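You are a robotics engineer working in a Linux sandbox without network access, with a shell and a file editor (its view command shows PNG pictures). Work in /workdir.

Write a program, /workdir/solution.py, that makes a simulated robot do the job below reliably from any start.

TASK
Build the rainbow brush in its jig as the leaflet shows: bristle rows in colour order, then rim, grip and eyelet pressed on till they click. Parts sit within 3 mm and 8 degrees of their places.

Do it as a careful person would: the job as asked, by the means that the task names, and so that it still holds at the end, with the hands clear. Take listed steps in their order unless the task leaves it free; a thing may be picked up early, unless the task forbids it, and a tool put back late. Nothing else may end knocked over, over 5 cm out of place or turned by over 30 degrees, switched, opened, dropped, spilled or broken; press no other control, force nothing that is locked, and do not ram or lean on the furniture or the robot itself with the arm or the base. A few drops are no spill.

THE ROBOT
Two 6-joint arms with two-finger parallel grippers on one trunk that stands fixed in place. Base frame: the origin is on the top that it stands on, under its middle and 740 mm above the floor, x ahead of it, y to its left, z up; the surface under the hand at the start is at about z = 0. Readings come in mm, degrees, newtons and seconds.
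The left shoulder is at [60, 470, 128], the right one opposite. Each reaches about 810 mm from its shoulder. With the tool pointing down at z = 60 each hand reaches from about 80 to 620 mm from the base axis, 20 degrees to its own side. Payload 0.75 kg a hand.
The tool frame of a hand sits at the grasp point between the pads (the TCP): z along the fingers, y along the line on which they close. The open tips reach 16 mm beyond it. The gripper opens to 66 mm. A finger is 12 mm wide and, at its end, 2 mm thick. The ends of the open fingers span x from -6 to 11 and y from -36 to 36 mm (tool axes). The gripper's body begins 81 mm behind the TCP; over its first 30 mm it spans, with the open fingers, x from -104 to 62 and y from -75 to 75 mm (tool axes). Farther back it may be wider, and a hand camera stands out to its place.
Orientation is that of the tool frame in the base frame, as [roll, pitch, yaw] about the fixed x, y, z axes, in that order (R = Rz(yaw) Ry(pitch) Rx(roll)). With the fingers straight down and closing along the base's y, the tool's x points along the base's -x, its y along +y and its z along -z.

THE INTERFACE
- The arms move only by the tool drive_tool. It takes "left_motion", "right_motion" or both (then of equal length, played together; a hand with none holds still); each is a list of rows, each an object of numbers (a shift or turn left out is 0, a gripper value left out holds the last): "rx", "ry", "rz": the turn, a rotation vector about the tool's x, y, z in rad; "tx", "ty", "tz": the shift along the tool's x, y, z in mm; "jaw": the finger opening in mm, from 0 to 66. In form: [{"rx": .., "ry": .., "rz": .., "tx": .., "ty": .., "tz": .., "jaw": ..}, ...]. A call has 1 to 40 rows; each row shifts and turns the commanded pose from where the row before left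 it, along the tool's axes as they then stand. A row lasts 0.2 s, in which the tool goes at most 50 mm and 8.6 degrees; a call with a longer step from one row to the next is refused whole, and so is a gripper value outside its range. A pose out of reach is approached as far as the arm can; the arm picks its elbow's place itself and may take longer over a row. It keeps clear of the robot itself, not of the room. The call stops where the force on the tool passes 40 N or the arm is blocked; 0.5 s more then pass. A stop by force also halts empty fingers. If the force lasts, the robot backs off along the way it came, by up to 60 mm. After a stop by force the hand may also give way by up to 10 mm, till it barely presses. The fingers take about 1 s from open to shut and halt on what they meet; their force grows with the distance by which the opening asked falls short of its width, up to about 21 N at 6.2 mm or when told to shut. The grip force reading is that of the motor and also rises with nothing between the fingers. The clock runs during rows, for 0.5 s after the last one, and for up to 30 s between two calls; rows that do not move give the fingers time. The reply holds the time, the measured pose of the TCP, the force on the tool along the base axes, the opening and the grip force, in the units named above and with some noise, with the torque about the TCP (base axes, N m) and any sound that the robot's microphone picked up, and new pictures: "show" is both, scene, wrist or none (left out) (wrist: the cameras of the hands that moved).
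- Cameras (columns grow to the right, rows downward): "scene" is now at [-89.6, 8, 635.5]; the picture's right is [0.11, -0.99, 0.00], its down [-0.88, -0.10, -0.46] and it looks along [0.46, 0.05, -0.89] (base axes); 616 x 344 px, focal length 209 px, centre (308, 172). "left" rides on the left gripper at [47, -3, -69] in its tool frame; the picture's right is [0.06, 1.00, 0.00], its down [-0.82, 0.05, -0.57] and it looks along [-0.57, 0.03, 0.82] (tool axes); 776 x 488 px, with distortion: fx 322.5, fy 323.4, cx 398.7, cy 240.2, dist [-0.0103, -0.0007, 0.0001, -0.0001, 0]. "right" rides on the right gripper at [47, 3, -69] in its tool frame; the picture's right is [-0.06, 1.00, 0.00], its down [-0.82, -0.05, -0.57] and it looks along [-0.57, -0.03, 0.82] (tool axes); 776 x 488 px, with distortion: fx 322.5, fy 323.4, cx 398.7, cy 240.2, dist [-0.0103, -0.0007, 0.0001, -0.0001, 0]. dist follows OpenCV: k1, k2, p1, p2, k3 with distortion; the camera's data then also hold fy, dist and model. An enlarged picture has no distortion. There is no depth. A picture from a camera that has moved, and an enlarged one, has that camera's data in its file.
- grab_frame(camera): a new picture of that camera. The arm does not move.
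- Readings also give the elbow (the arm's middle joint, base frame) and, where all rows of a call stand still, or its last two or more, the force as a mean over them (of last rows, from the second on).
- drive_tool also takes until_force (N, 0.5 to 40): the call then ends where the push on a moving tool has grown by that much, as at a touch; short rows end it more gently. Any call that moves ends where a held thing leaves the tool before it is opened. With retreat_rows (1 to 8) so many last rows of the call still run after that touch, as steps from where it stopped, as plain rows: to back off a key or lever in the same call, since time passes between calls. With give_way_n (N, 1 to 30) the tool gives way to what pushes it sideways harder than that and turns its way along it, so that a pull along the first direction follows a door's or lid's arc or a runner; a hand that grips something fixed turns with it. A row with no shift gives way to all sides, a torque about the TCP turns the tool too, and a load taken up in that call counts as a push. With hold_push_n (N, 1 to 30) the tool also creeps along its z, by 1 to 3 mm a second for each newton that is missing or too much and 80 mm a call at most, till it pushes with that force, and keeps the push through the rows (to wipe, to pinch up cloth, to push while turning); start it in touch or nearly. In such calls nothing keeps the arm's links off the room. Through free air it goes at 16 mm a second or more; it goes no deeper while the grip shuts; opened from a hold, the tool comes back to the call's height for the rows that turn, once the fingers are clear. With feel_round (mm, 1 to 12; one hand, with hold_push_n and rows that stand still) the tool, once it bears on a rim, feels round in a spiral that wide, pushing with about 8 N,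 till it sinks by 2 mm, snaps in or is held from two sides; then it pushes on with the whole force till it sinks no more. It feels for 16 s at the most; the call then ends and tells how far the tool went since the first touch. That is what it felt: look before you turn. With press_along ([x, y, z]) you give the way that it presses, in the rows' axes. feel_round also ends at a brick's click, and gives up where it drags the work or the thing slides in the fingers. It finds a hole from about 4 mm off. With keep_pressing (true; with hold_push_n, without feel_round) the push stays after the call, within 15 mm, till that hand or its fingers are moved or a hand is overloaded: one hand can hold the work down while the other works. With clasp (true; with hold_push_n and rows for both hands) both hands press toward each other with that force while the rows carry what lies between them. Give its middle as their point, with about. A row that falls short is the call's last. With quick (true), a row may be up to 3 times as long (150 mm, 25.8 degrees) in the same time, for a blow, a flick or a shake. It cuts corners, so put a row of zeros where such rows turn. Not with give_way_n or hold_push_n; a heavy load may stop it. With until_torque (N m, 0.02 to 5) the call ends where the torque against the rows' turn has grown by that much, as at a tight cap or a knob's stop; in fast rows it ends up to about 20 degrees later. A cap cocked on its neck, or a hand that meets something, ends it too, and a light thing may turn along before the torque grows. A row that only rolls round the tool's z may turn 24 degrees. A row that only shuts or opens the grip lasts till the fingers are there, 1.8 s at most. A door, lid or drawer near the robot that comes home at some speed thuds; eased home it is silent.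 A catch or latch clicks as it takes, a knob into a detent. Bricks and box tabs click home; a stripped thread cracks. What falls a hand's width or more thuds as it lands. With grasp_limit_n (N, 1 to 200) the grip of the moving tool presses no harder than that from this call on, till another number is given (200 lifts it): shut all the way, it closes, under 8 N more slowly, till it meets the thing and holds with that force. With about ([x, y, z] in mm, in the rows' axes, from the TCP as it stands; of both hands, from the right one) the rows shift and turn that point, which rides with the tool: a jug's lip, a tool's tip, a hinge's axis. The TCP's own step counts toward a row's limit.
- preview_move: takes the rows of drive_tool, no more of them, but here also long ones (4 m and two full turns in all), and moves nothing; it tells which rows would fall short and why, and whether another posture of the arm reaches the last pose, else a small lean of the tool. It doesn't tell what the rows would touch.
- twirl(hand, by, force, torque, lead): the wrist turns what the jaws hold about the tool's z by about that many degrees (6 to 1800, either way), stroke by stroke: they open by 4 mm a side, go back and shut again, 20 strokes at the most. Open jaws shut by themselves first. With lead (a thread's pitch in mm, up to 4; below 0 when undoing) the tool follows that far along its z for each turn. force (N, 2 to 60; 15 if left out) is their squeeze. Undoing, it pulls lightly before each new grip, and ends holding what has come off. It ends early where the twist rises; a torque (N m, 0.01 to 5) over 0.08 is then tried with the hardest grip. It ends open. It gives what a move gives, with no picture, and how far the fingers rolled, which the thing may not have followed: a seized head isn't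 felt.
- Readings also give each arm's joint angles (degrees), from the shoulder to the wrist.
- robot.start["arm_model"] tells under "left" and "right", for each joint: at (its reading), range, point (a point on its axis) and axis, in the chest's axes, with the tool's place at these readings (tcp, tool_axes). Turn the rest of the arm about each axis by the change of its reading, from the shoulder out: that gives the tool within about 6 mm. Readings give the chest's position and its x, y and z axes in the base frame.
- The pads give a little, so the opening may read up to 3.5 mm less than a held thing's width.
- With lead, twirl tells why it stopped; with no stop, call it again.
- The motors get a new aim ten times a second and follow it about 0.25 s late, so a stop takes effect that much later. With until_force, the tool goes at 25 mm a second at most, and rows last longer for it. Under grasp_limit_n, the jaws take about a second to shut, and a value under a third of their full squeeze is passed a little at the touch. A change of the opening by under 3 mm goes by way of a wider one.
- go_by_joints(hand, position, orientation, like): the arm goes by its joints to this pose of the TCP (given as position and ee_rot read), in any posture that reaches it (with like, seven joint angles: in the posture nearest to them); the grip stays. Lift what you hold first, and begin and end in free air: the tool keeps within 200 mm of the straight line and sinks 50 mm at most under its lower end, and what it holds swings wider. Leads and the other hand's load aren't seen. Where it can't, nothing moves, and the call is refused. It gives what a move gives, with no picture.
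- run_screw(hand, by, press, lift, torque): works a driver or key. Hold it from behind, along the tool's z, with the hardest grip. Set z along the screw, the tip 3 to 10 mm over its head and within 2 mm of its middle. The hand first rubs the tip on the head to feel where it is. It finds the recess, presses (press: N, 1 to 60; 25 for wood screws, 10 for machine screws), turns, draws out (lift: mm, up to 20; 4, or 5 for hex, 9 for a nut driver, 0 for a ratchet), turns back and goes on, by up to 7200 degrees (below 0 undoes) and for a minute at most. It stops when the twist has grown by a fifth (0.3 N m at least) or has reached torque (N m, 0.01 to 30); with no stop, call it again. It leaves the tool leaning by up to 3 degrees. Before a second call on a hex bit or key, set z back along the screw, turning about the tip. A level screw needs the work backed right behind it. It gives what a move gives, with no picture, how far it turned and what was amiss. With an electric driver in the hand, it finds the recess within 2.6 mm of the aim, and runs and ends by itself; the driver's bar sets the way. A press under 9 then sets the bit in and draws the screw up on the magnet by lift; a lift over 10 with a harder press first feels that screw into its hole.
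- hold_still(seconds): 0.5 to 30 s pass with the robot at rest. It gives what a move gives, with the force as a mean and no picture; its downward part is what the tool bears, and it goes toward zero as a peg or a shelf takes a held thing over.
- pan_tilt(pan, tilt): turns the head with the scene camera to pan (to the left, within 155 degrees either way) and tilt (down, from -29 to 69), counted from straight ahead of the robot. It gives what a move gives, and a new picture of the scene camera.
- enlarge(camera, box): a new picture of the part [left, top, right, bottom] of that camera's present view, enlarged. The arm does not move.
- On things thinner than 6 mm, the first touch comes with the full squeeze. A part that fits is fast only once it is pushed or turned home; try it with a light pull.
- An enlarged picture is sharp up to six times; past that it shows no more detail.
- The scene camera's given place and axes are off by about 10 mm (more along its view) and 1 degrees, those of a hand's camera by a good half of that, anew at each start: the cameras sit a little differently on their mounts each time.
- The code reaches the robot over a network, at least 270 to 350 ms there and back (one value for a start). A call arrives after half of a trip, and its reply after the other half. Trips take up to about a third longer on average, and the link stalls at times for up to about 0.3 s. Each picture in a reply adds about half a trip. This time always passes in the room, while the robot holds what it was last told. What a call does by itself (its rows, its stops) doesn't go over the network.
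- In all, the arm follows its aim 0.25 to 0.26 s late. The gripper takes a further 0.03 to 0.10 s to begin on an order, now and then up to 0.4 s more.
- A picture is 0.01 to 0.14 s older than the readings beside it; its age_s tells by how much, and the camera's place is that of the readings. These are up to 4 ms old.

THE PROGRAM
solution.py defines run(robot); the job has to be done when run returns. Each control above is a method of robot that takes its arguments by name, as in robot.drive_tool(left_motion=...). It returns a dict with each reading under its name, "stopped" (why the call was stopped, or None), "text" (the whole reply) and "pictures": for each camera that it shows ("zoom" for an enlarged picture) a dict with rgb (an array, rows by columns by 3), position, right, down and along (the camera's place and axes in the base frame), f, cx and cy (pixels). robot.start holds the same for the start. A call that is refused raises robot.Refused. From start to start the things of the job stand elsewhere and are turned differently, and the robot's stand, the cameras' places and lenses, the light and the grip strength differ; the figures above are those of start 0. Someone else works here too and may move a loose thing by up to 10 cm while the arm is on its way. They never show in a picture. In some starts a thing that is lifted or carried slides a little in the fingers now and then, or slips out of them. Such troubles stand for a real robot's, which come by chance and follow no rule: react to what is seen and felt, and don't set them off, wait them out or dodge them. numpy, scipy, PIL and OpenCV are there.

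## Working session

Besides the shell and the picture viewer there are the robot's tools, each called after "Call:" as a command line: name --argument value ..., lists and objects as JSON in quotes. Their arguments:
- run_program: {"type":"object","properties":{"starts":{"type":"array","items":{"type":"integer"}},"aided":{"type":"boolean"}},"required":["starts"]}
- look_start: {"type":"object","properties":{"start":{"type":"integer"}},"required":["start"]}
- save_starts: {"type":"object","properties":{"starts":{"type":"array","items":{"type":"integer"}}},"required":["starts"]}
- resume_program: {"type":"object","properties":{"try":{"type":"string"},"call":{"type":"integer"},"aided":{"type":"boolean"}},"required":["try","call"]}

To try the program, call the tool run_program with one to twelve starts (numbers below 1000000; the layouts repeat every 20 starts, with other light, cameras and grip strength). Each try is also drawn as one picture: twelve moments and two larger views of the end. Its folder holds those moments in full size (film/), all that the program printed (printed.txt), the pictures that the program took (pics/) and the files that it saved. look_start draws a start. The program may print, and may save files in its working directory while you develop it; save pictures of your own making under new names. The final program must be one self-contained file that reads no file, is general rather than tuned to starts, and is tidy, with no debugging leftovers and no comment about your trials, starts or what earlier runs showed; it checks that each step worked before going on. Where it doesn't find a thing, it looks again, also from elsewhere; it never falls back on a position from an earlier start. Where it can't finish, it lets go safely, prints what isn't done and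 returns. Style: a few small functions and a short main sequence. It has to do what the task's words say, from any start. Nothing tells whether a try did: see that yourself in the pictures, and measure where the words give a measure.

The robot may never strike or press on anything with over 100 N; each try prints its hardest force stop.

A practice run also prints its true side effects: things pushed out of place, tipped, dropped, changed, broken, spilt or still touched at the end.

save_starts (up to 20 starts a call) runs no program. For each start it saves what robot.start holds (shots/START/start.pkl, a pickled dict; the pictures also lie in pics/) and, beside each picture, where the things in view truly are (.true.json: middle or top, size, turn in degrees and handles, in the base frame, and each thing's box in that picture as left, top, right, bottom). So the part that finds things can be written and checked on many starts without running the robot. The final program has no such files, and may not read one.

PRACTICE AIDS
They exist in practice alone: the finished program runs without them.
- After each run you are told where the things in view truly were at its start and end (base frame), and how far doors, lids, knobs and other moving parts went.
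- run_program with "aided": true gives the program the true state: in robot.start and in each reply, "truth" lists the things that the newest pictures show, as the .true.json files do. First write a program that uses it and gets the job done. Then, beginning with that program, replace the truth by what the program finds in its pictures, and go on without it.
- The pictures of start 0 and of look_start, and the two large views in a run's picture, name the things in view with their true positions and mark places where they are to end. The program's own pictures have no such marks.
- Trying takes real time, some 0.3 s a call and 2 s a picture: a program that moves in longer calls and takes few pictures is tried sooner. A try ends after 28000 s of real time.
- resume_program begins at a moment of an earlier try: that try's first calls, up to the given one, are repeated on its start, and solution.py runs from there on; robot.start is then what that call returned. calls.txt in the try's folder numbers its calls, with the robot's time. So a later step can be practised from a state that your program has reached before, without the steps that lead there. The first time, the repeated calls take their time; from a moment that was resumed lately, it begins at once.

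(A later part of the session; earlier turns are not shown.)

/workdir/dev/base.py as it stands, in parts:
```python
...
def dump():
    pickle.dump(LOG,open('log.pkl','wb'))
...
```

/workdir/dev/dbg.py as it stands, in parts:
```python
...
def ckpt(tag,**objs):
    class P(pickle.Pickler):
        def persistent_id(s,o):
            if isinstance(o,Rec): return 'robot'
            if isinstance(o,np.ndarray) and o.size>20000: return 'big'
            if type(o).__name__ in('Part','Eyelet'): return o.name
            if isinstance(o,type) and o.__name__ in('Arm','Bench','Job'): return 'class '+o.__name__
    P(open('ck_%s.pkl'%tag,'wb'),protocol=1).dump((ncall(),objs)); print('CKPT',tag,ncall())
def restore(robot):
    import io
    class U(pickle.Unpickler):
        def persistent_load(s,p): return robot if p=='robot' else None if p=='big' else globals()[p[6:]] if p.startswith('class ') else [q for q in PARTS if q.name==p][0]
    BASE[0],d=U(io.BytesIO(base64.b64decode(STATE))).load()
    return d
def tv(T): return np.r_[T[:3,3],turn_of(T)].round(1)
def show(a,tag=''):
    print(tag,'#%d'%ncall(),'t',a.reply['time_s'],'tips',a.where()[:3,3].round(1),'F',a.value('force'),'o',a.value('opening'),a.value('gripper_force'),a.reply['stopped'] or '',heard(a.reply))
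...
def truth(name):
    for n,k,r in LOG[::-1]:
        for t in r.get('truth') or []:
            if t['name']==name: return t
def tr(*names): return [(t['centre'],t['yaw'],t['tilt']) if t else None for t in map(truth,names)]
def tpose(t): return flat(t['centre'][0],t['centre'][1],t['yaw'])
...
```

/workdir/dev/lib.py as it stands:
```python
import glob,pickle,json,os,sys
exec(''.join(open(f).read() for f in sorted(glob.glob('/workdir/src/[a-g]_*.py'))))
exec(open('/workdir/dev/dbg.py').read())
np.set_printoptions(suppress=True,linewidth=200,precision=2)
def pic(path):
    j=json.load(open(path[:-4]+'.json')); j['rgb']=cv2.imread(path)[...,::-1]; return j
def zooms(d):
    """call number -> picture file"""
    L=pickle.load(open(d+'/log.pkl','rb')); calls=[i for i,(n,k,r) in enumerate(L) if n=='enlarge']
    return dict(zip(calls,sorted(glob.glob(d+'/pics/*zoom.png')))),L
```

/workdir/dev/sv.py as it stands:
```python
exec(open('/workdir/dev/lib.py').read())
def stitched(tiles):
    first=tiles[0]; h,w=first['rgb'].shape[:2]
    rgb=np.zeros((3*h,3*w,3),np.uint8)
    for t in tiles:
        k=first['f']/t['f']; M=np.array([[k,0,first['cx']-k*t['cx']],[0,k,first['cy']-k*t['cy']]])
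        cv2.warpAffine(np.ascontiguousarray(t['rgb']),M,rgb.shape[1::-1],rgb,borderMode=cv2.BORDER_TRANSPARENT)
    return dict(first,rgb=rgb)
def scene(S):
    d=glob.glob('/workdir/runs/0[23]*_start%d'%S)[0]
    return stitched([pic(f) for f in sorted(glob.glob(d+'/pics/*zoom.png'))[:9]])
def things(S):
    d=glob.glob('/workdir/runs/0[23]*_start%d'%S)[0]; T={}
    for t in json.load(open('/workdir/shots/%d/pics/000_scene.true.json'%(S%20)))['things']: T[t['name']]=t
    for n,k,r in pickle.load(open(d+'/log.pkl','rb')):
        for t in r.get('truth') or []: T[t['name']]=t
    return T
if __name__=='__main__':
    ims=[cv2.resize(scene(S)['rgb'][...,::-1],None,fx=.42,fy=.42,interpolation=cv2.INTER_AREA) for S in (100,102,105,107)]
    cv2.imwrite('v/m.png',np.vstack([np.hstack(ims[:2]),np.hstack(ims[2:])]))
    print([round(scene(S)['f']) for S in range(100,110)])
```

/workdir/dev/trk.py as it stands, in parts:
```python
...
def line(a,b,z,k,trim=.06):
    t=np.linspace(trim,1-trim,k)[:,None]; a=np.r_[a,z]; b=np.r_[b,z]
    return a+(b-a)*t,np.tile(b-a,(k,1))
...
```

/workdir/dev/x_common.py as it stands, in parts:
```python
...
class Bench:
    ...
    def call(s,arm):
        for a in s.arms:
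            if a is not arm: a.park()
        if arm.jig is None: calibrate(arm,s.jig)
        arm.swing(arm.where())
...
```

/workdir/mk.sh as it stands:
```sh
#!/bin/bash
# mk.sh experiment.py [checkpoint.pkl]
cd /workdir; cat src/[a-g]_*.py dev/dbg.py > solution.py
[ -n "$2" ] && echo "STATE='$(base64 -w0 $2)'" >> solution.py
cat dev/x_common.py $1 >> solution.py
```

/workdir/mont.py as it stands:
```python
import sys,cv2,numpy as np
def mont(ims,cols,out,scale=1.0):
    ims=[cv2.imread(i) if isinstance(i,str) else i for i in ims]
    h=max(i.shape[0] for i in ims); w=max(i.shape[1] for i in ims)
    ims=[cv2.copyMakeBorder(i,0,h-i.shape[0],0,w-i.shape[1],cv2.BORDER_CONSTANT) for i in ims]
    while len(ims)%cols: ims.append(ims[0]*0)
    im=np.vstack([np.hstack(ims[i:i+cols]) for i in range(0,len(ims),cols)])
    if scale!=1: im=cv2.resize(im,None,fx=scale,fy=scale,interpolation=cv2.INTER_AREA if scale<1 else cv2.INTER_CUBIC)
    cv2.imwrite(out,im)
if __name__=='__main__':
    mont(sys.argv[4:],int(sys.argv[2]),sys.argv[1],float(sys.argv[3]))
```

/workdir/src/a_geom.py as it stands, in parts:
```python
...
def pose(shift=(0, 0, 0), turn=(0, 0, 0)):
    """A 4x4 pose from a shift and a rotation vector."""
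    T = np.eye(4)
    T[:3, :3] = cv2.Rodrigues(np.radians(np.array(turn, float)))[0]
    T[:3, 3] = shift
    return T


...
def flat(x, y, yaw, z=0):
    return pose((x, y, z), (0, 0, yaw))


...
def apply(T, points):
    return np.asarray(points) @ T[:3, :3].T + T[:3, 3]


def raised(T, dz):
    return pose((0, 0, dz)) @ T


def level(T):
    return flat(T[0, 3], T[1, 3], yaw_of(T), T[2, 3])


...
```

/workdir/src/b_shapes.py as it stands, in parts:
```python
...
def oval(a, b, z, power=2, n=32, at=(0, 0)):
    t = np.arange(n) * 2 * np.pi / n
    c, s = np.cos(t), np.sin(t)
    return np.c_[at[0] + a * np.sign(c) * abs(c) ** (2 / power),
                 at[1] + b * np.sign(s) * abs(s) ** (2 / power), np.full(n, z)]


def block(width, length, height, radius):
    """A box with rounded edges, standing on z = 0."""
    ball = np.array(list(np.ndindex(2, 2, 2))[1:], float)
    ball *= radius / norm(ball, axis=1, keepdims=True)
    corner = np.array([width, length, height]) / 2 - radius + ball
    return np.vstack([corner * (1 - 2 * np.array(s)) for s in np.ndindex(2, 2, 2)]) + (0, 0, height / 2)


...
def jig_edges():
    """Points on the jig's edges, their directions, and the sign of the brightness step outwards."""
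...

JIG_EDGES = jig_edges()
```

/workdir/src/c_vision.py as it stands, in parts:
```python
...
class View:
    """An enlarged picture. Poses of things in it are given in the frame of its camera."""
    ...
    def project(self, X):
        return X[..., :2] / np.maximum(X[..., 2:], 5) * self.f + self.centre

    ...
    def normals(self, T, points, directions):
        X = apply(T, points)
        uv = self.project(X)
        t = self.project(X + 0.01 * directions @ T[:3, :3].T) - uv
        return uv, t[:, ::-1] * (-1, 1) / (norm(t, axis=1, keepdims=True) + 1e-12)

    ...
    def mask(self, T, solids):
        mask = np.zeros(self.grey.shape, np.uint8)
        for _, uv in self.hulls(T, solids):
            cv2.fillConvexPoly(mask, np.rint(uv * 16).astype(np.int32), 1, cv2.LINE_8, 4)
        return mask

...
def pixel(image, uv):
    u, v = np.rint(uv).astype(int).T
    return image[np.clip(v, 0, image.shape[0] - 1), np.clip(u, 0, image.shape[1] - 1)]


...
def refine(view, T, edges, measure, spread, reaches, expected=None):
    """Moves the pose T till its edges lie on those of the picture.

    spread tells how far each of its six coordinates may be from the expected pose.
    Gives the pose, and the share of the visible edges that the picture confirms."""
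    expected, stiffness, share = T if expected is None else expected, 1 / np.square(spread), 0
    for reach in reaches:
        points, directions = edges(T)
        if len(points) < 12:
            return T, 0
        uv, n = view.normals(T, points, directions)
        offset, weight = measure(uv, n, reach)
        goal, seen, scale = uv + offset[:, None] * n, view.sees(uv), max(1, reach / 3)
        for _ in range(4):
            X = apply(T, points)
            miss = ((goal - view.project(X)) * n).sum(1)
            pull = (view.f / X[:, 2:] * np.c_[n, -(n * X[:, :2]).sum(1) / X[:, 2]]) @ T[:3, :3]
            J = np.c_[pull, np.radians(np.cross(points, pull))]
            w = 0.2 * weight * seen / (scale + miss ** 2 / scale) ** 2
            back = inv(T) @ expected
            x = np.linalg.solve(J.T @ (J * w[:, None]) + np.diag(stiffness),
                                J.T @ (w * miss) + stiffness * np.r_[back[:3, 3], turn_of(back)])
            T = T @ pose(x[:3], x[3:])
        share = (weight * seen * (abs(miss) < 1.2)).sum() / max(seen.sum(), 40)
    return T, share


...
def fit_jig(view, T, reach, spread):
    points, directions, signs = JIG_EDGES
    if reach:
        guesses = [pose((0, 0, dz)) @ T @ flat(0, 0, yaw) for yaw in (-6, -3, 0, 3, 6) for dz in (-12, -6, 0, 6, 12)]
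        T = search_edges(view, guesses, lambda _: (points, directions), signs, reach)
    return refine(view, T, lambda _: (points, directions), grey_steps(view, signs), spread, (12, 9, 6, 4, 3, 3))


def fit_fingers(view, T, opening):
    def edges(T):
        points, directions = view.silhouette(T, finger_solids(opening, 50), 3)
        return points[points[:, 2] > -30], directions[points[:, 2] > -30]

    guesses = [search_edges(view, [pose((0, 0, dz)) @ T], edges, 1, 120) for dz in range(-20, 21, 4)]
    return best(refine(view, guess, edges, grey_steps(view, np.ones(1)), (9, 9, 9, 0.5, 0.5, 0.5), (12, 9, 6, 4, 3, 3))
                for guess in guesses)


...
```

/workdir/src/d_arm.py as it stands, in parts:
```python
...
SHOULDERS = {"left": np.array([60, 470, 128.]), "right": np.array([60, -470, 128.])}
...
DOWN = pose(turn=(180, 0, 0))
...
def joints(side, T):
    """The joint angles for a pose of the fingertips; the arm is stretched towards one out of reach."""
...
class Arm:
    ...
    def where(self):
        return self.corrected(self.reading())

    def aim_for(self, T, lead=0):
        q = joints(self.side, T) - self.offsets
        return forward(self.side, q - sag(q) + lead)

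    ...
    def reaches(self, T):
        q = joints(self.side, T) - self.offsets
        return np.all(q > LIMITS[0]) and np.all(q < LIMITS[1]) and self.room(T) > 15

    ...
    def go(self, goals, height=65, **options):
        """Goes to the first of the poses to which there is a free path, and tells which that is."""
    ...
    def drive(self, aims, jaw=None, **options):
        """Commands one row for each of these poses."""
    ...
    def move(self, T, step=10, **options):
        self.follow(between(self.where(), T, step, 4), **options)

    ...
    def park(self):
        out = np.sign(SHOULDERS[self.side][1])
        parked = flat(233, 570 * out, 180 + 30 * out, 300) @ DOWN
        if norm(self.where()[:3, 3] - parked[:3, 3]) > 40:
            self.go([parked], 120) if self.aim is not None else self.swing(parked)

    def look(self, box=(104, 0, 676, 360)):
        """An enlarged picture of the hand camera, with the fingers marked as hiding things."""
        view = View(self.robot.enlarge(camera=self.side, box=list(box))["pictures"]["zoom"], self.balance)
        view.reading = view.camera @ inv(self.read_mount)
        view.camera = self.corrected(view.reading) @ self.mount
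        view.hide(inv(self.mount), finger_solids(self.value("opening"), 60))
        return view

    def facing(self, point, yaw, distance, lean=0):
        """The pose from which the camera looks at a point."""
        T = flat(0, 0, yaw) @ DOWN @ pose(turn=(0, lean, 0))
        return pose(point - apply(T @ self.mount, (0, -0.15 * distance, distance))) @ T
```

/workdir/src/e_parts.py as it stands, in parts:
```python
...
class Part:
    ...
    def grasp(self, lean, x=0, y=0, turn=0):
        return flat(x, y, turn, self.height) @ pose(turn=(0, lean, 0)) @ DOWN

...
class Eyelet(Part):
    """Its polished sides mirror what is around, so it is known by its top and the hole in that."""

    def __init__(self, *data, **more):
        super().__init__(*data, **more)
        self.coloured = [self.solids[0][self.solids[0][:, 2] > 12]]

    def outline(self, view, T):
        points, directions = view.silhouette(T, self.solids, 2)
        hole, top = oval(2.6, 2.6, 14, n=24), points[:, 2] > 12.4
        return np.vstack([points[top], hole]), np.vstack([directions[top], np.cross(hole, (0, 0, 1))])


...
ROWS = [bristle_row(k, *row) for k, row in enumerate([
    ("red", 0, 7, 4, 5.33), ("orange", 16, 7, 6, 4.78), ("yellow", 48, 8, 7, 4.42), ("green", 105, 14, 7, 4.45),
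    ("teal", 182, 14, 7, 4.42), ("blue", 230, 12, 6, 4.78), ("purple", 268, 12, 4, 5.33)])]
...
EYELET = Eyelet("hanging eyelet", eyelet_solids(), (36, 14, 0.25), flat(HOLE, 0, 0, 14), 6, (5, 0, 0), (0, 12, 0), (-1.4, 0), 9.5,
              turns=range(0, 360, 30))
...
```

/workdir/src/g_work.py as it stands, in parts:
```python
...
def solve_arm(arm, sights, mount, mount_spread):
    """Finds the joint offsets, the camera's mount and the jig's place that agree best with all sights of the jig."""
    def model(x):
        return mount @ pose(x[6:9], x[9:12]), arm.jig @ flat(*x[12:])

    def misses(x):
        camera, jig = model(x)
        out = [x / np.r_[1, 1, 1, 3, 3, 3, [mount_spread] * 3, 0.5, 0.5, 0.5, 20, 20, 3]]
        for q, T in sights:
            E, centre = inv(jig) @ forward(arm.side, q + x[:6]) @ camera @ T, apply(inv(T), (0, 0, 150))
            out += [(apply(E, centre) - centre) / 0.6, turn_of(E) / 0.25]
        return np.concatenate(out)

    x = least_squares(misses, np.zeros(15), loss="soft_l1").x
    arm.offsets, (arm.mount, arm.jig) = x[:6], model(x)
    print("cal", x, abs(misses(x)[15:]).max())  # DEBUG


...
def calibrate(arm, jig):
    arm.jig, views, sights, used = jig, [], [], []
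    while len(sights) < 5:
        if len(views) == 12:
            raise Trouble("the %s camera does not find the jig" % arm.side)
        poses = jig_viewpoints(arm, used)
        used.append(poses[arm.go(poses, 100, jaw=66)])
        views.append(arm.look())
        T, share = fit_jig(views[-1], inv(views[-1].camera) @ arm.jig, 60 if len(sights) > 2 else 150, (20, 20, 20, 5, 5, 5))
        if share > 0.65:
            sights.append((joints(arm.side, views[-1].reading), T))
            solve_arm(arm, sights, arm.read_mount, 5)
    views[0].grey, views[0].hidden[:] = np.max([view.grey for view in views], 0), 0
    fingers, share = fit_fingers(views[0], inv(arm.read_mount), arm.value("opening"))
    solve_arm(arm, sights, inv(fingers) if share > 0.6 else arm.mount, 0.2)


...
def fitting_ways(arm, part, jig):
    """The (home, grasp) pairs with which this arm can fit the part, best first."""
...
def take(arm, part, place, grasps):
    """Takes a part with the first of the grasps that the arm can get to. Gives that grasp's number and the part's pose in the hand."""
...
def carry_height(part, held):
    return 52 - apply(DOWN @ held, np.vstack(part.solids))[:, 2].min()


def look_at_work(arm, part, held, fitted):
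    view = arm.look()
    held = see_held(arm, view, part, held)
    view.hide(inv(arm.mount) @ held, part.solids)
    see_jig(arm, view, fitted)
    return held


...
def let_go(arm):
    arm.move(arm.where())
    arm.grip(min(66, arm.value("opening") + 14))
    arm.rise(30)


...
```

Call:
resume_program --try "031_start1" --call 404 --aided true

```text
start 1: the program ran to its end; ended at 706 s after 32 calls; force stops 0; side effects: none; picture: runs/032_start1/film.png
truly, at the start (base frame, mm): red bristle row middle [142.0, -16.0, 14.0], turned -159.0 degrees; orange bristle row middle [278.0, -386.0, 14.0], turned 141.0 degrees; yellow bristle row middle [433.0, 186.0, 14.0], turned -65.0 degrees; green bristle row middle [545.0, -475.0, 14.0], turned 103.0 degrees; teal bristle row middle [494.0, 190.0, 14.0], turned 161.0 degrees; blue bristle row middle [418.0, -352.0, 14.0], turned -70.0 degrees; purple bristle row middle [515.0, -24.0, 14.0], turned 62.0 degrees; brush rim middle [224.0, -104.0, 5.0], turned 94.0 degrees; handle grip middle [190.0, 115.0, 6.0], turned -13.0 degrees; hanging eyelet middle [456.0, -161.0, 7.0], turned -96.0 degrees; brush body middle [370.0, -86.0, 16.0], turned -90.0 degrees; eyelet stand middle [335.0, -400.0, 5.0], turned -90.0 degrees; leaflet middle [663.0, 29.0, 133.0], turned -91.0 degrees
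truly, at the end (base frame, mm): orange bristle row middle [370.0, -112.0, 29.0], turned -90.0 degrees; yellow bristle row middle [370.0, -127.0, 29.0], turned -91.0 degrees; green bristle row middle [369.0, -141.0, 29.0], turned -90.0 degrees; teal bristle row middle [369.0, -155.0, 29.0], turned -90.0 degrees; blue bristle row middle [369.0, -168.0, 29.0], turned 89.0 degrees; brush rim middle [369.0, -141.0, 25.0], turned 90.0 degrees; handle grip middle [370.0, -34.0, 21.0], turned -90.0 degrees; hanging eyelet middle [370.0, 13.0, 24.0], turned -43.0 degrees; eyelet stand middle [335.0, -400.0, 5.0], turned -90.0 degrees
 #409 hanging 0.83 [ 461.6 -163.     2.5   -0.    -0.1 -138.1]
 #411 t 664.8 tips [ 460.2 -164.6   11.9] F [-1.2, -0.2, 4.4] o 16.4 32.8  []
 #415 hanging 0.82 [373.9  15.1  47.9   9.7   8.8 -90.1]
 #415 jig 0.92 [374.5 -85.5   1.    1.   -1.2 -90.7]
  hover [ 2.13 -0.97 26.27] [-0.9  -0.06  0.13] held [-0.6 -0.3 -9.7 -0.7 -7.8  0.2]
 #417 hanging 0.89 [374.3  16.7  29.   10.8   8.5 -89.8]
 #417 jig 0.97 [374.3 -85.7   1.4   0.7  -1.3 -90.8]
  hover [ 0.28 -1.04  7.26] [0.06 0.73 0.39] held [-0.6 -0.1 -9.3 -0.8 -7.2  0.1]
  dip [-1.03  1.    0.21] [-3.6, -5.6, 0.3]
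  push [0.96 2.06 0.1 ] [-0.1, 1.3, 7.6]
  level [-0.8   2.77  0.6 ] [-4.5, -7.8, 3.7]  [([372.0, 17.0, 27.0], -48.0, 4), ([370.0, -86.0, 16.0], -91.0, 0)]
  press 4 [-0.81  2.87  0.5 ] [2.6, 3.5, 13.2]  [([372.0, 17.0, 27.0], -48.0, 4), ([370.0, -86.0, 16.0], -91.0, 0)]
  press 8 [-0.14  2.49  0.1 ] [1.5, 0.1, 13.9]  [([372.0, 17.0, 26.0], -47.0, 7), ([370.0, -86.0, 16.0], -91.0, 0)]
  press 12 [ 1.24  2.04 -1.22] [-3.7, -5.5, 14.4]  [([371.0, 16.0, 26.0], -46.0, 13), ([370.0, -86.0, 16.0], -91.0, 0)]
  press 16 [ 4.58  1.29 -7.55] [2.4, 1.9, 17.7]  [([371.0, 14.0, 24.0], -41.0, 31), ([370.0, -86.0, 16.0], -91.0, 0)]
  press 20 [ 4.62  1.04 -8.45] [-0.1, -1.1, 21.1]  [([370.0, 13.0, 23.0], -43.0, 27), ([370.0, -86.0, 16.0], -91.0, 0)]
  press 25 [ 4.52  1.04 -8.35] [0.5, 3.1, 15.9]  [([370.0, 13.0, 23.0], -42.0, 26), ([370.0, -86.0, 16.0], -91.0, 0)]
  press 30 [ 4.55  1.03 -8.33] [3.1, 5.7, 19.6]  [([370.0, 13.0, 23.0], -42.0, 26), ([370.0, -86.0, 16.0], -91.0, 0)]
```

```bash
cd /workdir && cat > dev/e21.py <<'E'
def main(robot):
    d=restore(robot); b=d['b']; arm=b.arms[0]; p=EYELET
    ways=fitting_ways(arm,p,arm.jig)
    k,held=take(arm,p,d['W'],[g for _,g in ways]); show(arm); home=ways[k][0]
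    def hand(o): return arm.jig@home@pose(np.array(o)+(0,0,p.depth))@inv(held)
    def off(): return tv(inv(arm.jig@home)@arm.where()@held)
    arm.go([hand((0,0,26))],carry_height(p,held))
    held=look_at_work(arm,p,held,b.fitted)
    ckpt('hover',b=b,held=held,home=home)
    arm.move(hand((0,0,5)),6); held=look_at_work(arm,p,held,b.fitted); print(off())
    arm.move(hand((2,1,0.5)),3); print(off(),tr(p.name,'brush body'))
    down=arm.where()[:3,:3].T@(0,0,-1)
    arm.reply=robot.drive_tool(right_motion=[{}]*5,hold_push_n=15,feel_round=4,press_along=down.tolist()); show(arm); print(off(),tr(p.name,'brush body'))
    arm.aim=arm.aim_for(arm.where())
    arm.drive([arm.aim]*3);show(arm); print(off(),tr(p.name,'brush body'))
    let_go(arm); show(arm); print(off(),tr(p.name,'brush body'))
E
./mk.sh dev/e21.py runs/031_start1/ck_over.pkl
```

```text
(no output)
```

Call:
resume_program --try "031_start1" --call 404 --aided true

```text
start 1: the program ran to its end; ended at 683 s after 19 calls; force stops 0; side effects: none; picture: runs/033_start1/film.png
truly, at the start (base frame, mm): red bristle row middle [142.0, -16.0, 14.0], turned -159.0 degrees; orange bristle row middle [278.0, -386.0, 14.0], turned 141.0 degrees; yellow bristle row middle [433.0, 186.0, 14.0], turned -65.0 degrees; green bristle row middle [545.0, -475.0, 14.0], turned 103.0 degrees; teal bristle row middle [494.0, 190.0, 14.0], turned 161.0 degrees; blue bristle row middle [418.0, -352.0, 14.0], turned -70.0 degrees; purple bristle row middle [515.0, -24.0, 14.0], turned 62.0 degrees; brush rim middle [224.0, -104.0, 5.0], turned 94.0 degrees; handle grip middle [190.0, 115.0, 6.0], turned -13.0 degrees; hanging eyelet middle [456.0, -161.0, 7.0], turned -96.0 degrees; brush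 body middle [370.0, -86.0, 16.0], turned -90.0 degrees; eyelet stand middle [335.0, -400.0, 5.0], turned -90.0 degrees; leaflet middle [663.0, 29.0, 133.0], turned -91.0 degrees
truly, at the end (base frame, mm): orange bristle row middle [370.0, -111.0, 29.0], turned -90.0 degrees; yellow bristle row middle [370.0, -126.0, 29.0], turned -91.0 degrees; green bristle row middle [370.0, -140.0, 29.0], turned -90.0 degrees; teal bristle row middle [370.0, -154.0, 29.0], turned -90.0 degrees; blue bristle row middle [370.0, -167.0, 29.0], turned 89.0 degrees; purple bristle row middle [370.0, -182.0, 29.0], turned 89.0 degrees; brush rim middle [370.0, -140.0, 25.0], turned 90.0 degrees; handle grip middle [370.0, -33.0, 21.0], turned -90.0 degrees; hanging eyelet middle [371.0, 15.0, 20.0], turned -48.0 degrees; brush body middle [370.0, -86.0, 16.0], turned -90.0 degrees; leaflet middle [663.0, 29.0, 133.0], turned -91.0 degrees; eyelet stand middle [335.0, -400.0, 5.0], turned -90.0 degrees
 #409 hanging 0.81 [ 461.6 -163.1    2.4   -0.1   -0.  -138.1]
 #411 t 664.8 tips [ 461.  -164.8   12.5] F [0.3, 1.2, 2.8] o 16.4 32.7  []
 #415 hanging 0.87 [374.3  14.   46.6   0.3  -0.1 -90.8]
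 #415 jig 0.91 [374.5 -85.    0.2   1.1  -1.2 -90.7]
CKPT hover 415
 #417 hanging 0.85 [375.   15.2  28.5   1.1  -2.6 -90.8]
 #417 jig 1.00 [374.5 -85.3   0.5   0.7  -1.3 -90.7]
[ 0.7 -0.4 14.7  1.1 -0.6 -0. ]
[ 2.7  0.3  6.3  0.1 -0.1  0.1] [([370.0, 15.0, 24.0], -49.0, 2), ([370.0, -86.0, 16.0], -90.0, 0)]
  #419 stopped in row 5 (right hand): it sank and bears again, or is held from two sides; the commanded pose is now the measured one ['the right tool went since the first touch: [0.2, -0.2, -1.0]', 'heard: snap', 'stopped in row 5 (right hand): it sank and bears again, or is held from two sides; the commanded pose is now the measured one']
 #419 t 677.2 tips [376.1  13.6  24.3] F [2.2, 2.1, 3.1] o 16.4 33.2 stopped in row 5 (right hand): it sank and bears again, or is held from two sides; the commanded pose is now the measured one ['the right tool went since the first touch: [0.2, -0.2, -1.0]', 'heard: snap', 'stopped in row 5 (right hand): it sank and bears again, or is held from two sides; the commanded pose is now the measured one']
[ 1.8  0.9  1.7 -0.1  0.4  0. ] [([371.0, 15.0, 20.0], -48.0, 0), ([370.0, -86.0, 16.0], -90.0, 0)]
 #420 t 678.6 tips [376.   13.6  24.3] F [1.1, 2.6, 2.2] o 16.4 33.3  []
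[ 1.9  0.9  1.7 -0.1  0.5  0. ] [([371.0, 15.0, 20.0], -48.0, 0), ([370.0, -86.0, 16.0], -90.0, 0)]
 #423 t 683.2 tips [375.9  12.8  50.9] F [0.1, 0.2, -3.4] o 30.4 0.1  []
[ 2.8  1.4 28.2  0.1  0.1  0.1] [([371.0, 15.0, 20.0], -48.0, 0), ([370.0, -86.0, 16.0], -90.0, 0)]
```

```bash
cd /workdir && python3 - <<'E'
import cv2,mont
ims=[]
for f,(u,v) in (('runs/033_start1/o409_p.jpg',(388,240)),('runs/033_start1/o417_p.jpg',(388,270))):
    im=cv2.imread(f); ims.append(cv2.resize(im[v-110:v+110,u-110:u+150],None,fx=2.6,fy=2.6,interpolation=cv2.INTER_CUBIC))
mont.mont(ims,2,'v/m.png')
E
```

```text
(no output)
```

View /workdir/v/m.png

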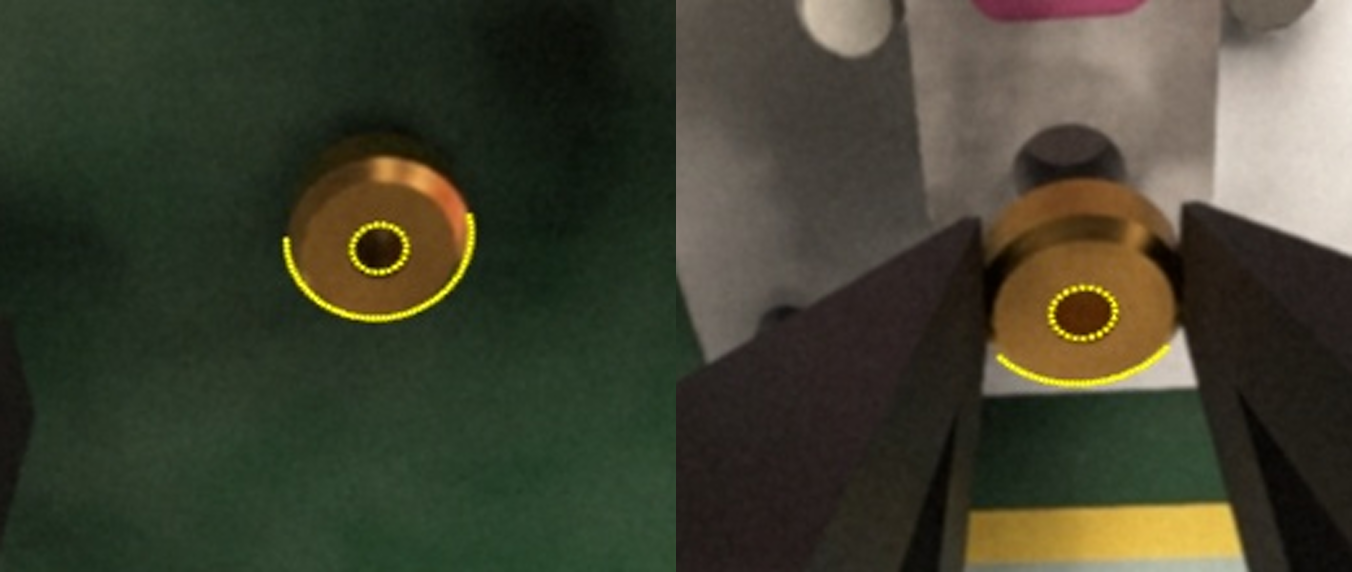

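```bash
cd /workdir && python3 - <<'E'
s=open('src/e_parts.py').read()
s=s.replace('''        hole, top = oval(2.6, 2.6, 14, n=24), points[:, 2] > 12.4
        return np.vstack([points[top], hole]), np.vstack([directions[top], np.cross(hole, (0, 0, 1))])
''','''        uv, n = view.normals(T, points, directions)
        hole, clear = oval(2.6, 2.6, 14, n=24), (points[:, 2] > 12.4) | (pixel(view.grey, uv + 6 * n) > 9)
        return np.vstack([points[clear], hole]), np.vstack([directions[clear], np.cross(hole, (0, 0, 1))])
''').replace("Its polished sides mirror what is around, so it is known by its top and the hole in that.","It is known by its top and the hole in that; its polished sides show only against something pale.")
open('src/e_parts.py','w').write(s)
E
cat > dev/an7.py <<'E'
exec(open('/workdir/dev/sv.py').read().split("if __name__")[0])
import mont
ims=[]
for S in (100,103,105,106,108,109):
    v=View(scene(S)); T=things(S); J=tpose(T['brush body'])
    T0,sh=fit_jig(v,inv(v.camera)@J,30,(20,20,20,1,1,3)); 
    X,Y=np.meshgrid(np.arange(-480,520,1.5),np.arange(260,-300,-1.5))
    uv=v.project(apply(T0,np.dstack([X,Y,0*X]))).astype(np.float32)
    im=cv2.remap(v.rgb,uv,None,cv2.INTER_LINEAR)[...,::-1].astype(np.uint8).copy()
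    print(S,round(sh,2),tv(inv(J)@v.camera@T0))
    for x in range(-400,501,100): cv2.line(im,(int((x+480)/1.5),0),(int((x+480)/1.5),8),(0,0,255))
    for y in range(-200,201,100): cv2.line(im,(0,int((260-y)/1.5)),(8,int((260-y)/1.5)),(0,0,255))
    ims.append(im)
mont.mont(ims,2,'v/m.png')
E
python3 dev/an7.py
```

```text
100 0.9 [10.6  2.1  4.8  0.  -0.3  0.4]
103 0.87 [ 1.1 15.7 13.5  1.7  0.2 -0.1]
105 0.86 [ -6.1  -2.1 -10.4  -0.3   0.8   0.8]
106 0.89 [19.4 -0.2  3.5  0.  -0.6  0.2]
108 0.86 [ 8.2  9.4 26.1  1.  -0.   0.4]
109 0.9 [ -6.6 -17.8  26.7  -0.2   0.1   1. ]
```

View /workdir/v/m.png

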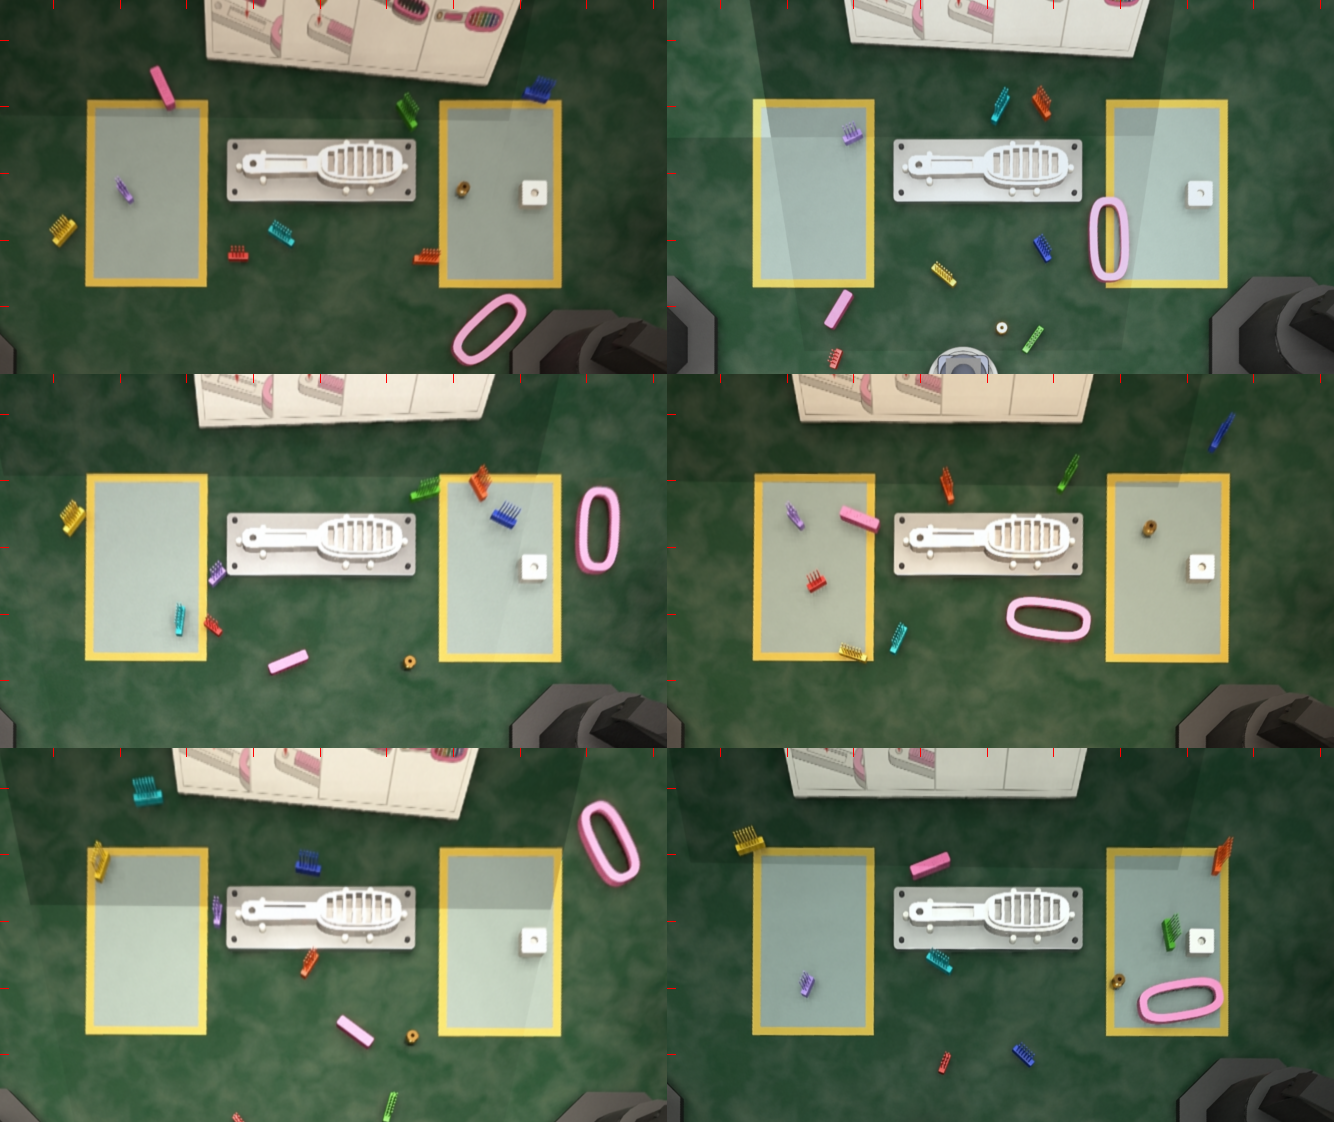

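```bash
cd /workdir && python3 - <<'E'
s=open('src/c_vision.py').read()
s=s.replace('''def fit_fingers(''','''def white_balance(view, T):
    """The gains that make the jig at the pose T look grey."""
    rgb = view.rgb[(view.mask(T, [JIG_BLOCK]) > view.hidden) & (view.rgb.max(2) < 245) & (view.rgb.min(2) > 70)]
    grey = np.median(rgb / rgb.mean(1, keepdims=True), 0) if len(rgb) > 200 else np.ones(3)
    return 1 / grey


def fit_fingers(''')
open('src/c_vision.py','w').write(s)
s=open('src/b_shapes.py').read()
s=s.replace("JIG_EDGES = jig_edges()\n","JIG_EDGES = jig_edges()\nJIG_BLOCK = block(280, 92, 8, 1)\n")
open('src/b_shapes.py','w').write(s)
s=open('src/g_work.py').read()
s=s.replace('''    arm.jig, views, sights, used = jig, [], [], []
''','''    arm.jig, views, sights, used, gains = jig, [], [], [], []
''').replace('''            solve_arm(arm, sights, arm.read_mount, 5)
''','''            gains.append(white_balance(views[-1], T))
            solve_arm(arm, sights, arm.read_mount, 5)
    arm.balance = np.median(gains, 0)
''').replace('''    print("cal", x, abs(misses(x)[15:]).max())  # DEBUG''','''    arm.residual = abs(misses(x)[15:]).max()  # DEBUG''')
open('src/g_work.py','w').write(s)
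E
cat > dev/e22.py <<'E'
fit_jig,fit_part,fit_fingers=_fj,_fp,_ff
def keep(name,v,**k):
    v.rgb=np.clip(v.rgb,0,255).astype(np.uint8); v.grey=None; pickle.dump(dict(v.__dict__,**k),open(name+'.pkl','wb'))
def main(robot):
    b=Bench(robot)
    for r in range(3):
        for c in range(3): robot.enlarge(camera='scene',box=[c*205,r*114,c*205+206,r*114+115])
    out=[]
    for arm in b.arms:
        b.call(arm); out.append('%s res %.1f bal %s off %s'%(arm.side,arm.residual,arm.balance,arm.offsets))
        for p,pt in b.points.items():
            if min(b.arms,key=lambda a:norm(pt-SHOULDERS[a.side])) is not arm: continue
            n=p.name.split()[0 if p in ROWS else 1]
            W=level(arm.jig)@inv(b.jig)@tpose(truth(p.name)); W[2,3]=0
            waist=joints(arm.side,pose(pt)@DOWN)[0]
            try:
                arm.go([arm.facing(W[:3,3],waist+180+roll,d,lean) for d,lean in((200,0),(200,-20),(230,15)) for roll in (0,60,-60,120,-120,160,-160)],jaw=66)
                keep('far_'+n,arm.look((35,0,741,444)),W=W,part=p.name,jig=arm.jig)
                G=[raised(W@flat(0,0,t)@p.grasp(lean,*h),24) for h in [(0,0,0),*p.holds] for lean in (8,0,16,-12,-24) for t in p.turns]
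                arm.go([g for g in G if arm.reaches(g)])
                keep('near_'+n,arm.look(),W=W,part=p.name,jig=arm.jig)
            except Trouble as t: out.append(n+' '+str(t))
    for a in b.arms: a.park()
    print(out)
E
./mk.sh dev/e22.py
```

```text
(no output)
```

Call:
run_program --starts '[106,108,109,103,111,113]' --aided true

```text
start 106: the program ran to its end; ended at 239 s after 141 calls; force stops 0; side effects: none; picture: runs/034_start106/film.png
truly, at the start (base frame, mm): red bristle row middle [311.0, 169.0, 14.0], turned -149.0 degrees; orange bristle row middle [453.0, -25.0, 14.0], turned 110.0 degrees; yellow bristle row middle [205.0, 114.0, 14.0], turned 162.0 degrees; teal bristle row middle [228.0, 46.0, 14.0], turned -115.0 degrees; blue bristle row middle [530.0, -425.0, 14.0], turned -117.0 degrees; purple bristle row middle [408.0, 201.0, 14.0], turned 133.0 degrees; brush rim middle [259.0, -176.0, 5.0], turned -97.0 degrees; handle grip middle [408.0, 105.0, 6.0], turned 68.0 degrees; hanging eyelet middle [393.0, -323.0, 7.0], turned -96.0 degrees; brush body middle [370.0, -86.0, 16.0], turned -90.0 degrees; leaflet middle [651.0, -15.0, 133.0], turned -90.0 degrees; eyelet stand middle [335.0, -400.0, 5.0], turned -90.0 degrees
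truly, at the end (base frame, mm): red bristle row middle [311.0, 169.0, 14.0], turned -149.0 degrees; orange bristle row middle [453.0, -25.0, 14.0], turned 110.0 degrees; yellow bristle row middle [205.0, 114.0, 14.0], turned 162.0 degrees; green bristle row middle [470.0, -202.0, 14.0], turned -120.0 degrees; teal bristle row middle [228.0, 46.0, 14.0], turned -115.0 degrees; purple bristle row middle [408.0, 201.0, 14.0], turned 133.0 degrees; brush rim middle [259.0, -176.0, 5.0], turned -97.0 degrees; handle grip middle [408.0, 105.0, 6.0], turned 68.0 degrees; hanging eyelet middle [393.0, -323.0, 7.0], turned -96.0 degrees; eyelet stand middle [335.0, -400.0, 5.0], turned -90.0 degrees
['right res 4.2 bal [0.9  0.99 1.14] off [ 0.09 -0.81  1.   -1.64 -1.45 -1.06]', 'left res 4.1 bal [0.9  1.   1.13] off [-0.01  0.33 -0.21  3.43 -1.17  2.76]']

start 108: the program ran to its end; ended at 267 s after 144 calls; force stops 0; side effects: none; picture: runs/034_start108/film.png
truly, at the start (base frame, mm): red bristle row middle [113.0, 80.0, 14.0], turned -52.0 degrees; orange bristle row middle [350.0, -20.0, 14.0], turned 58.0 degrees; yellow bristle row middle [498.0, 291.0, 14.0], turned 71.0 degrees; green bristle row middle [138.0, -140.0, 14.0], turned -106.0 degrees; teal bristle row middle [600.0, 223.0, 14.0], turned -172.0 degrees; blue bristle row middle [495.0, -17.0, 14.0], turned 169.0 degrees; purple bristle row middle [424.0, 117.0, 14.0], turned -97.0 degrees; brush rim middle [532.0, -462.0, 5.0], turned -153.0 degrees; handle grip middle [250.0, -88.0, 6.0], turned 54.0 degrees; hanging eyelet middle [242.0, -171.0, 7.0], turned 170.0 degrees; brush body middle [420.0, -36.0, 16.0], turned -90.0 degrees; eyelet stand middle [385.0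, -350.0, 5.0], turned -90.0 degrees; leaflet middle [685.0, -40.0, 133.0], turned -95.0 degrees
truly, at the end (base frame, mm): red bristle row middle [113.0, 80.0, 14.0], turned -52.0 degrees; orange bristle row middle [350.0, -20.0, 14.0], turned 58.0 degrees; yellow bristle row middle [498.0, 291.0, 14.0], turned 71.0 degrees; green bristle row middle [138.0, -140.0, 14.0], turned -106.0 degrees; teal bristle row middle [600.0, 223.0, 14.0], turned -172.0 degrees; blue bristle row middle [495.0, -17.0, 14.0], turned 169.0 degrees; purple bristle row middle [424.0, 117.0, 14.0], turned -97.0 degrees; brush rim middle [532.0, -462.0, 5.0], turned -153.0 degrees; handle grip middle [250.0, -88.0, 6.0], turned 54.0 degrees; eyelet stand middle [385.0, -350.0, 5.0], turned -90.0 degrees
['right res 5.7 bal [0.93 0.99 1.09] off [ 0.03 -0.53  0.25  1.96  2.   -2.87]', 'left res 7.0 bal [0.95 0.99 1.07] off [-0.07 -0.32  0.6   1.25 -0.04 -0.1 ]']

start 109: the program ran to its end; ended at 260 s after 141 calls; force stops 0; side effects: none; picture: runs/034_start109/film.png
truly, at the start (base frame, mm): red bristle row middle [154.0, -22.0, 14.0], turned 68.0 degrees; orange bristle row middle [458.0, -427.0, 14.0], turned 81.0 degrees; yellow bristle row middle [479.0, 268.0, 14.0], turned 19.0 degrees; green bristle row middle [347.0, -354.0, 14.0], turned -79.0 degrees; teal bristle row middle [303.0, -14.0, 14.0], turned -33.0 degrees; blue bristle row middle [166.0, -139.0, 14.0], turned -43.0 degrees; purple bristle row middle [269.0, 182.0, 14.0], turned -114.0 degrees; brush rim middle [249.0, -371.0, 5.0], turned -80.0 degrees; handle grip middle [448.0, 0.0, 6.0], turned -69.0 degrees; hanging eyelet middle [276.0, -278.0, 7.0], turned -158.0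 degrees; brush body middle [370.0, -86.0, 16.0], turned -90.0 degrees; leaflet middle [649.0, -7.0, 133.0], turned -90.0 degrees; eyelet stand middle [335.0, -400.0, 5.0], turned -90.0 degrees
truly, at the end (base frame, mm): red bristle row middle [154.0, -22.0, 14.0], turned 68.0 degrees; orange bristle row middle [458.0, -427.0, 14.0], turned 81.0 degrees; yellow bristle row middle [479.0, 268.0, 14.0], turned 19.0 degrees; green bristle row middle [347.0, -354.0, 14.0], turned -79.0 degrees; teal bristle row middle [303.0, -14.0, 14.0], turned -33.0 degrees; blue bristle row middle [166.0, -139.0, 14.0], turned -43.0 degrees; purple bristle row middle [269.0, 182.0, 14.0], turned -114.0 degrees; brush rim middle [156.0, -351.0, 5.0], turned -87.0 degrees; handle grip middle [448.0, 0.0, 6.0], turned -69.0 degrees; eyelet stand middle [335.0, -400.0, 5.0], turned -90.0 degrees
['right res 3.2 bal [1.02 0.98 1.  ] off [ 0.04 -0.69  0.41  1.58  1.8  -1.13]', 'left res 4.7 bal [0.96 1.   1.05] off [-0.04 -0.06  0.21  3.01  0.33 -3.22]']

start 103: the program crashed; ended at 241 s after 139 calls; force stops 0; side effects: none; picture: runs/034_start103/film.png
truly, at the start (base frame, mm): red bristle row middle [40.0, 189.0, 14.0], turned 69.0 degrees; orange bristle row middle [416.0, -116.0, 14.0], turned 124.0 degrees; yellow bristle row middle [164.0, 29.0, 14.0], turned -40.0 degrees; green bristle row middle [69.0, -103.0, 14.0], turned -125.0 degrees; teal bristle row middle [412.0, -55.0, 14.0], turned -118.0 degrees; blue bristle row middle [203.0, -117.0, 14.0], turned -58.0 degrees; purple bristle row middle [371.0, 165.0, 14.0], turned -154.0 degrees; brush rim middle [218.0, -216.0, 5.0], turned 2.0 degrees; handle grip middle [114.0,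 185.0, 6.0], turned -31.0 degrees; hanging eyelet middle [85.0, -57.0, 7.0], turned 177.0 degrees; brush body middle [320.0, -36.0, 16.0], turned -90.0 degrees; leaflet middle [597.0, -47.0, 133.0], turned -93.0 degrees; eyelet stand middle [285.0, -350.0, 5.0], turned -90.0 degrees
truly, at the end (base frame, mm): red bristle row middle [40.0, 189.0, 14.0], turned 69.0 degrees; orange bristle row middle [416.0, -116.0, 14.0], turned 124.0 degrees; yellow bristle row middle [164.0, 29.0, 14.0], turned -40.0 degrees; green bristle row middle [69.0, -103.0, 14.0], turned -125.0 degrees; teal bristle row middle [412.0, -55.0, 14.0], turned -118.0 degrees; blue bristle row middle [203.0, -117.0, 14.0], turned -58.0 degrees; purple bristle row middle [371.0, 165.0, 14.0], turned -154.0 degrees; brush rim middle [218.0, -216.0, 5.0], turned 2.0 degrees; handle grip middle [114.0, 185.0, 6.0], turned -31.0 degrees; hanging eyelet middle [85.0, -57.0, 7.0], turned 177.0 degrees; brush body middle [320.0, -36.0, 16.0], turned -90.0 degrees; eyelet stand middle [285.0, -350.0, 5.0], turned -90.0 degrees
Traceback (most recent call last):
  File "solution.py", line 954, in run
    try: main(Rec(robot))
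         ~~~~^^^^^^^^^^^^
  File "solution.py", line 1024, in main
    for a in b.arms: a.park()
                     ~~~~~~^^
  File "solution.py", line 578, in park
    self.go([parked], 120) if self.aim is not None else self.swing(parked)
    ~~~~~~~^^^^^^^^^^^^^^^
  File "solution.py", line 529, in go
    raise Trouble("no free path for the %s arm" % self.side)
<run_path>.Trouble: no free path for the left arm

start 111: the program crashed; ended at 151 s after 114 calls; force stops 0; side effects: none; picture: runs/034_start111/film.png
truly, at the start (base frame, mm): red bristle row middle [228.0, -142.0, 14.0], turned -4.0 degrees; orange bristle row middle [26.0, -150.0, 14.0], turned 44.0 degrees; yellow bristle row middle [247.0, 122.0, 14.0], turned 76.0 degrees; green bristle row middle [25.0, -261.0, 14.0], turned -97.0 degrees; teal bristle row middle [131.0, 218.0, 14.0], turned 160.0 degrees; blue bristle row middle [298.0, -328.0, 14.0], turned -109.0 degrees; purple bristle row middle [185.0, 85.0, 14.0], turned 143.0 degrees; brush rim middle [-60.0, -361.0, 5.0], turned 106.0 degrees; handle grip middle [249.0, 34.0, 6.0], turned -153.0 degrees; leaflet middle [450.0, -129.0, 133.0], turned -89.0 degrees; brush body middle [170.0, -86.0, 16.0], turned -90.0 degrees; eyelet stand middle [135.0, -400.0, 5.0], turned -90.0 degrees
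truly, at the end (base frame, mm): red bristle row middle [228.0, -142.0, 14.0], turned -4.0 degrees; orange bristle row middle [26.0, -150.0, 14.0], turned 44.0 degrees; yellow bristle row middle [247.0, 122.0, 14.0], turned 76.0 degrees; green bristle row middle [25.0, -261.0, 14.0], turned -97.0 degrees; teal bristle row middle [131.0, 218.0, 14.0], turned 160.0 degrees; blue bristle row middle [298.0, -328.0, 14.0], turned -109.0 degrees; purple bristle row middle [185.0, 85.0, 14.0], turned 143.0 degrees; brush rim middle [-60.0, -361.0, 5.0], turned 106.0 degrees; handle grip middle [249.0, 34.0, 6.0], turned -153.0 degrees; hanging eyelet middle [112.0, -322.0, 7.0], turned -100.0 degrees; eyelet stand middle [135.0, -400.0, 5.0], turned -90.0 degrees; brush body middle [170.0, -86.0, 16.0], turned -90.0 degrees
Traceback (most recent call last):
  File "solution.py", line 954, in run
    try: main(Rec(robot))
         ~~~~^^^^^^^^^^^^
  File "solution.py", line 1011, in main
    b.call(arm); out.append('%s res %.1f bal %s off %s'%(arm.side,arm.residual,arm.balance,arm.offsets))
    ~~~~~~^^^^^
  File "solution.py", line 991, in call
    if a is not arm: a.park()
                     ~~~~~~^^
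  File "solution.py", line 578, in park
    self.go([parked], 120) if self.aim is not None else self.swing(parked)
    ~~~~~~~^^^^^^^^^^^^^^^
  File "solution.py", line 529, in go
    raise Trouble("no free path for the %s arm" % self.side)
<run_path>.Trouble: no free path for the right arm

start 113: the program crashed; ended at 161 s after 107 calls; force stops 0; side effects: none; picture: runs/034_start113/film.png
truly, at the start (base frame, mm): red bristle row middle [247.0, 11.0, 14.0], turned -27.0 degrees; orange bristle row middle [99.0, -156.0, 14.0], turned 165.0 degrees; yellow bristle row middle [213.0, 94.0, 14.0], turned -17.0 degrees; green bristle row middle [344.0, -351.0, 14.0], turned -5.0 degrees; teal bristle row middle [51.0, 91.0, 14.0], turned 134.0 degrees; blue bristle row middle [2.0, -79.0, 14.0], turned -152.0 degrees; purple bristle row middle [255.0, 348.0, 14.0], turned -80.0 degrees; brush rim middle [138.0, -321.0, 5.0], turned 170.0 degrees; handle grip middle [91.0, -4.0, 6.0], turned 172.0 degrees; hanging eyelet middle [6.0, -327.0, 7.0], turned 169.0 degrees; leaflet middle [390.0, 2.0, 133.0], turned -88.0 degrees; brush body middle [170.0, -86.0, 16.0], turned -90.0 degrees
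truly, at the end (base frame, mm): red bristle row middle [247.0, 11.0, 14.0], turned -27.0 degrees; orange bristle row middle [99.0, -156.0, 14.0], turned 165.0 degrees; yellow bristle row middle [213.0, 94.0, 14.0], turned -17.0 degrees; green bristle row middle [344.0, -351.0, 14.0], turned -5.0 degrees; teal bristle row middle [51.0, 91.0, 14.0], turned 134.0 degrees; blue bristle row middle [2.0, -79.0, 14.0], turned -152.0 degrees; purple bristle row middle [255.0, 348.0, 14.0], turned -80.0 degrees; brush rim middle [138.0, -321.0, 5.0], turned 170.0 degrees; handle grip middle [91.0, -4.0, 6.0], turned 172.0 degrees; hanging eyelet middle [12.0, -256.0, 7.0], turned -153.0 degrees; eyelet stand middle [135.0, -400.0, 5.0], turned -90.0 degrees; brush body middle [170.0, -86.0, 16.0], turned -90.0 degrees
Traceback (most recent call last):
  File "solution.py", line 954, in run
    try: main(Rec(robot))
         ~~~~^^^^^^^^^^^^
  File "solution.py", line 1011, in main
    b.call(arm); out.append('%s res %.1f bal %s off %s'%(arm.side,arm.residual,arm.balance,arm.offsets))
    ~~~~~~^^^^^
  File "solution.py", line 991, in call
    if a is not arm: a.park()
                     ~~~~~~^^
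  File "solution.py", line 578, in park
    self.go([parked], 120) if self.aim is not None else self.swing(parked)
    ~~~~~~~^^^^^^^^^^^^^^^
  File "solution.py", line 529, in go
    raise Trouble("no free path for the %s arm" % self.side)
<run_path>.Trouble: no free path for the right arm
```

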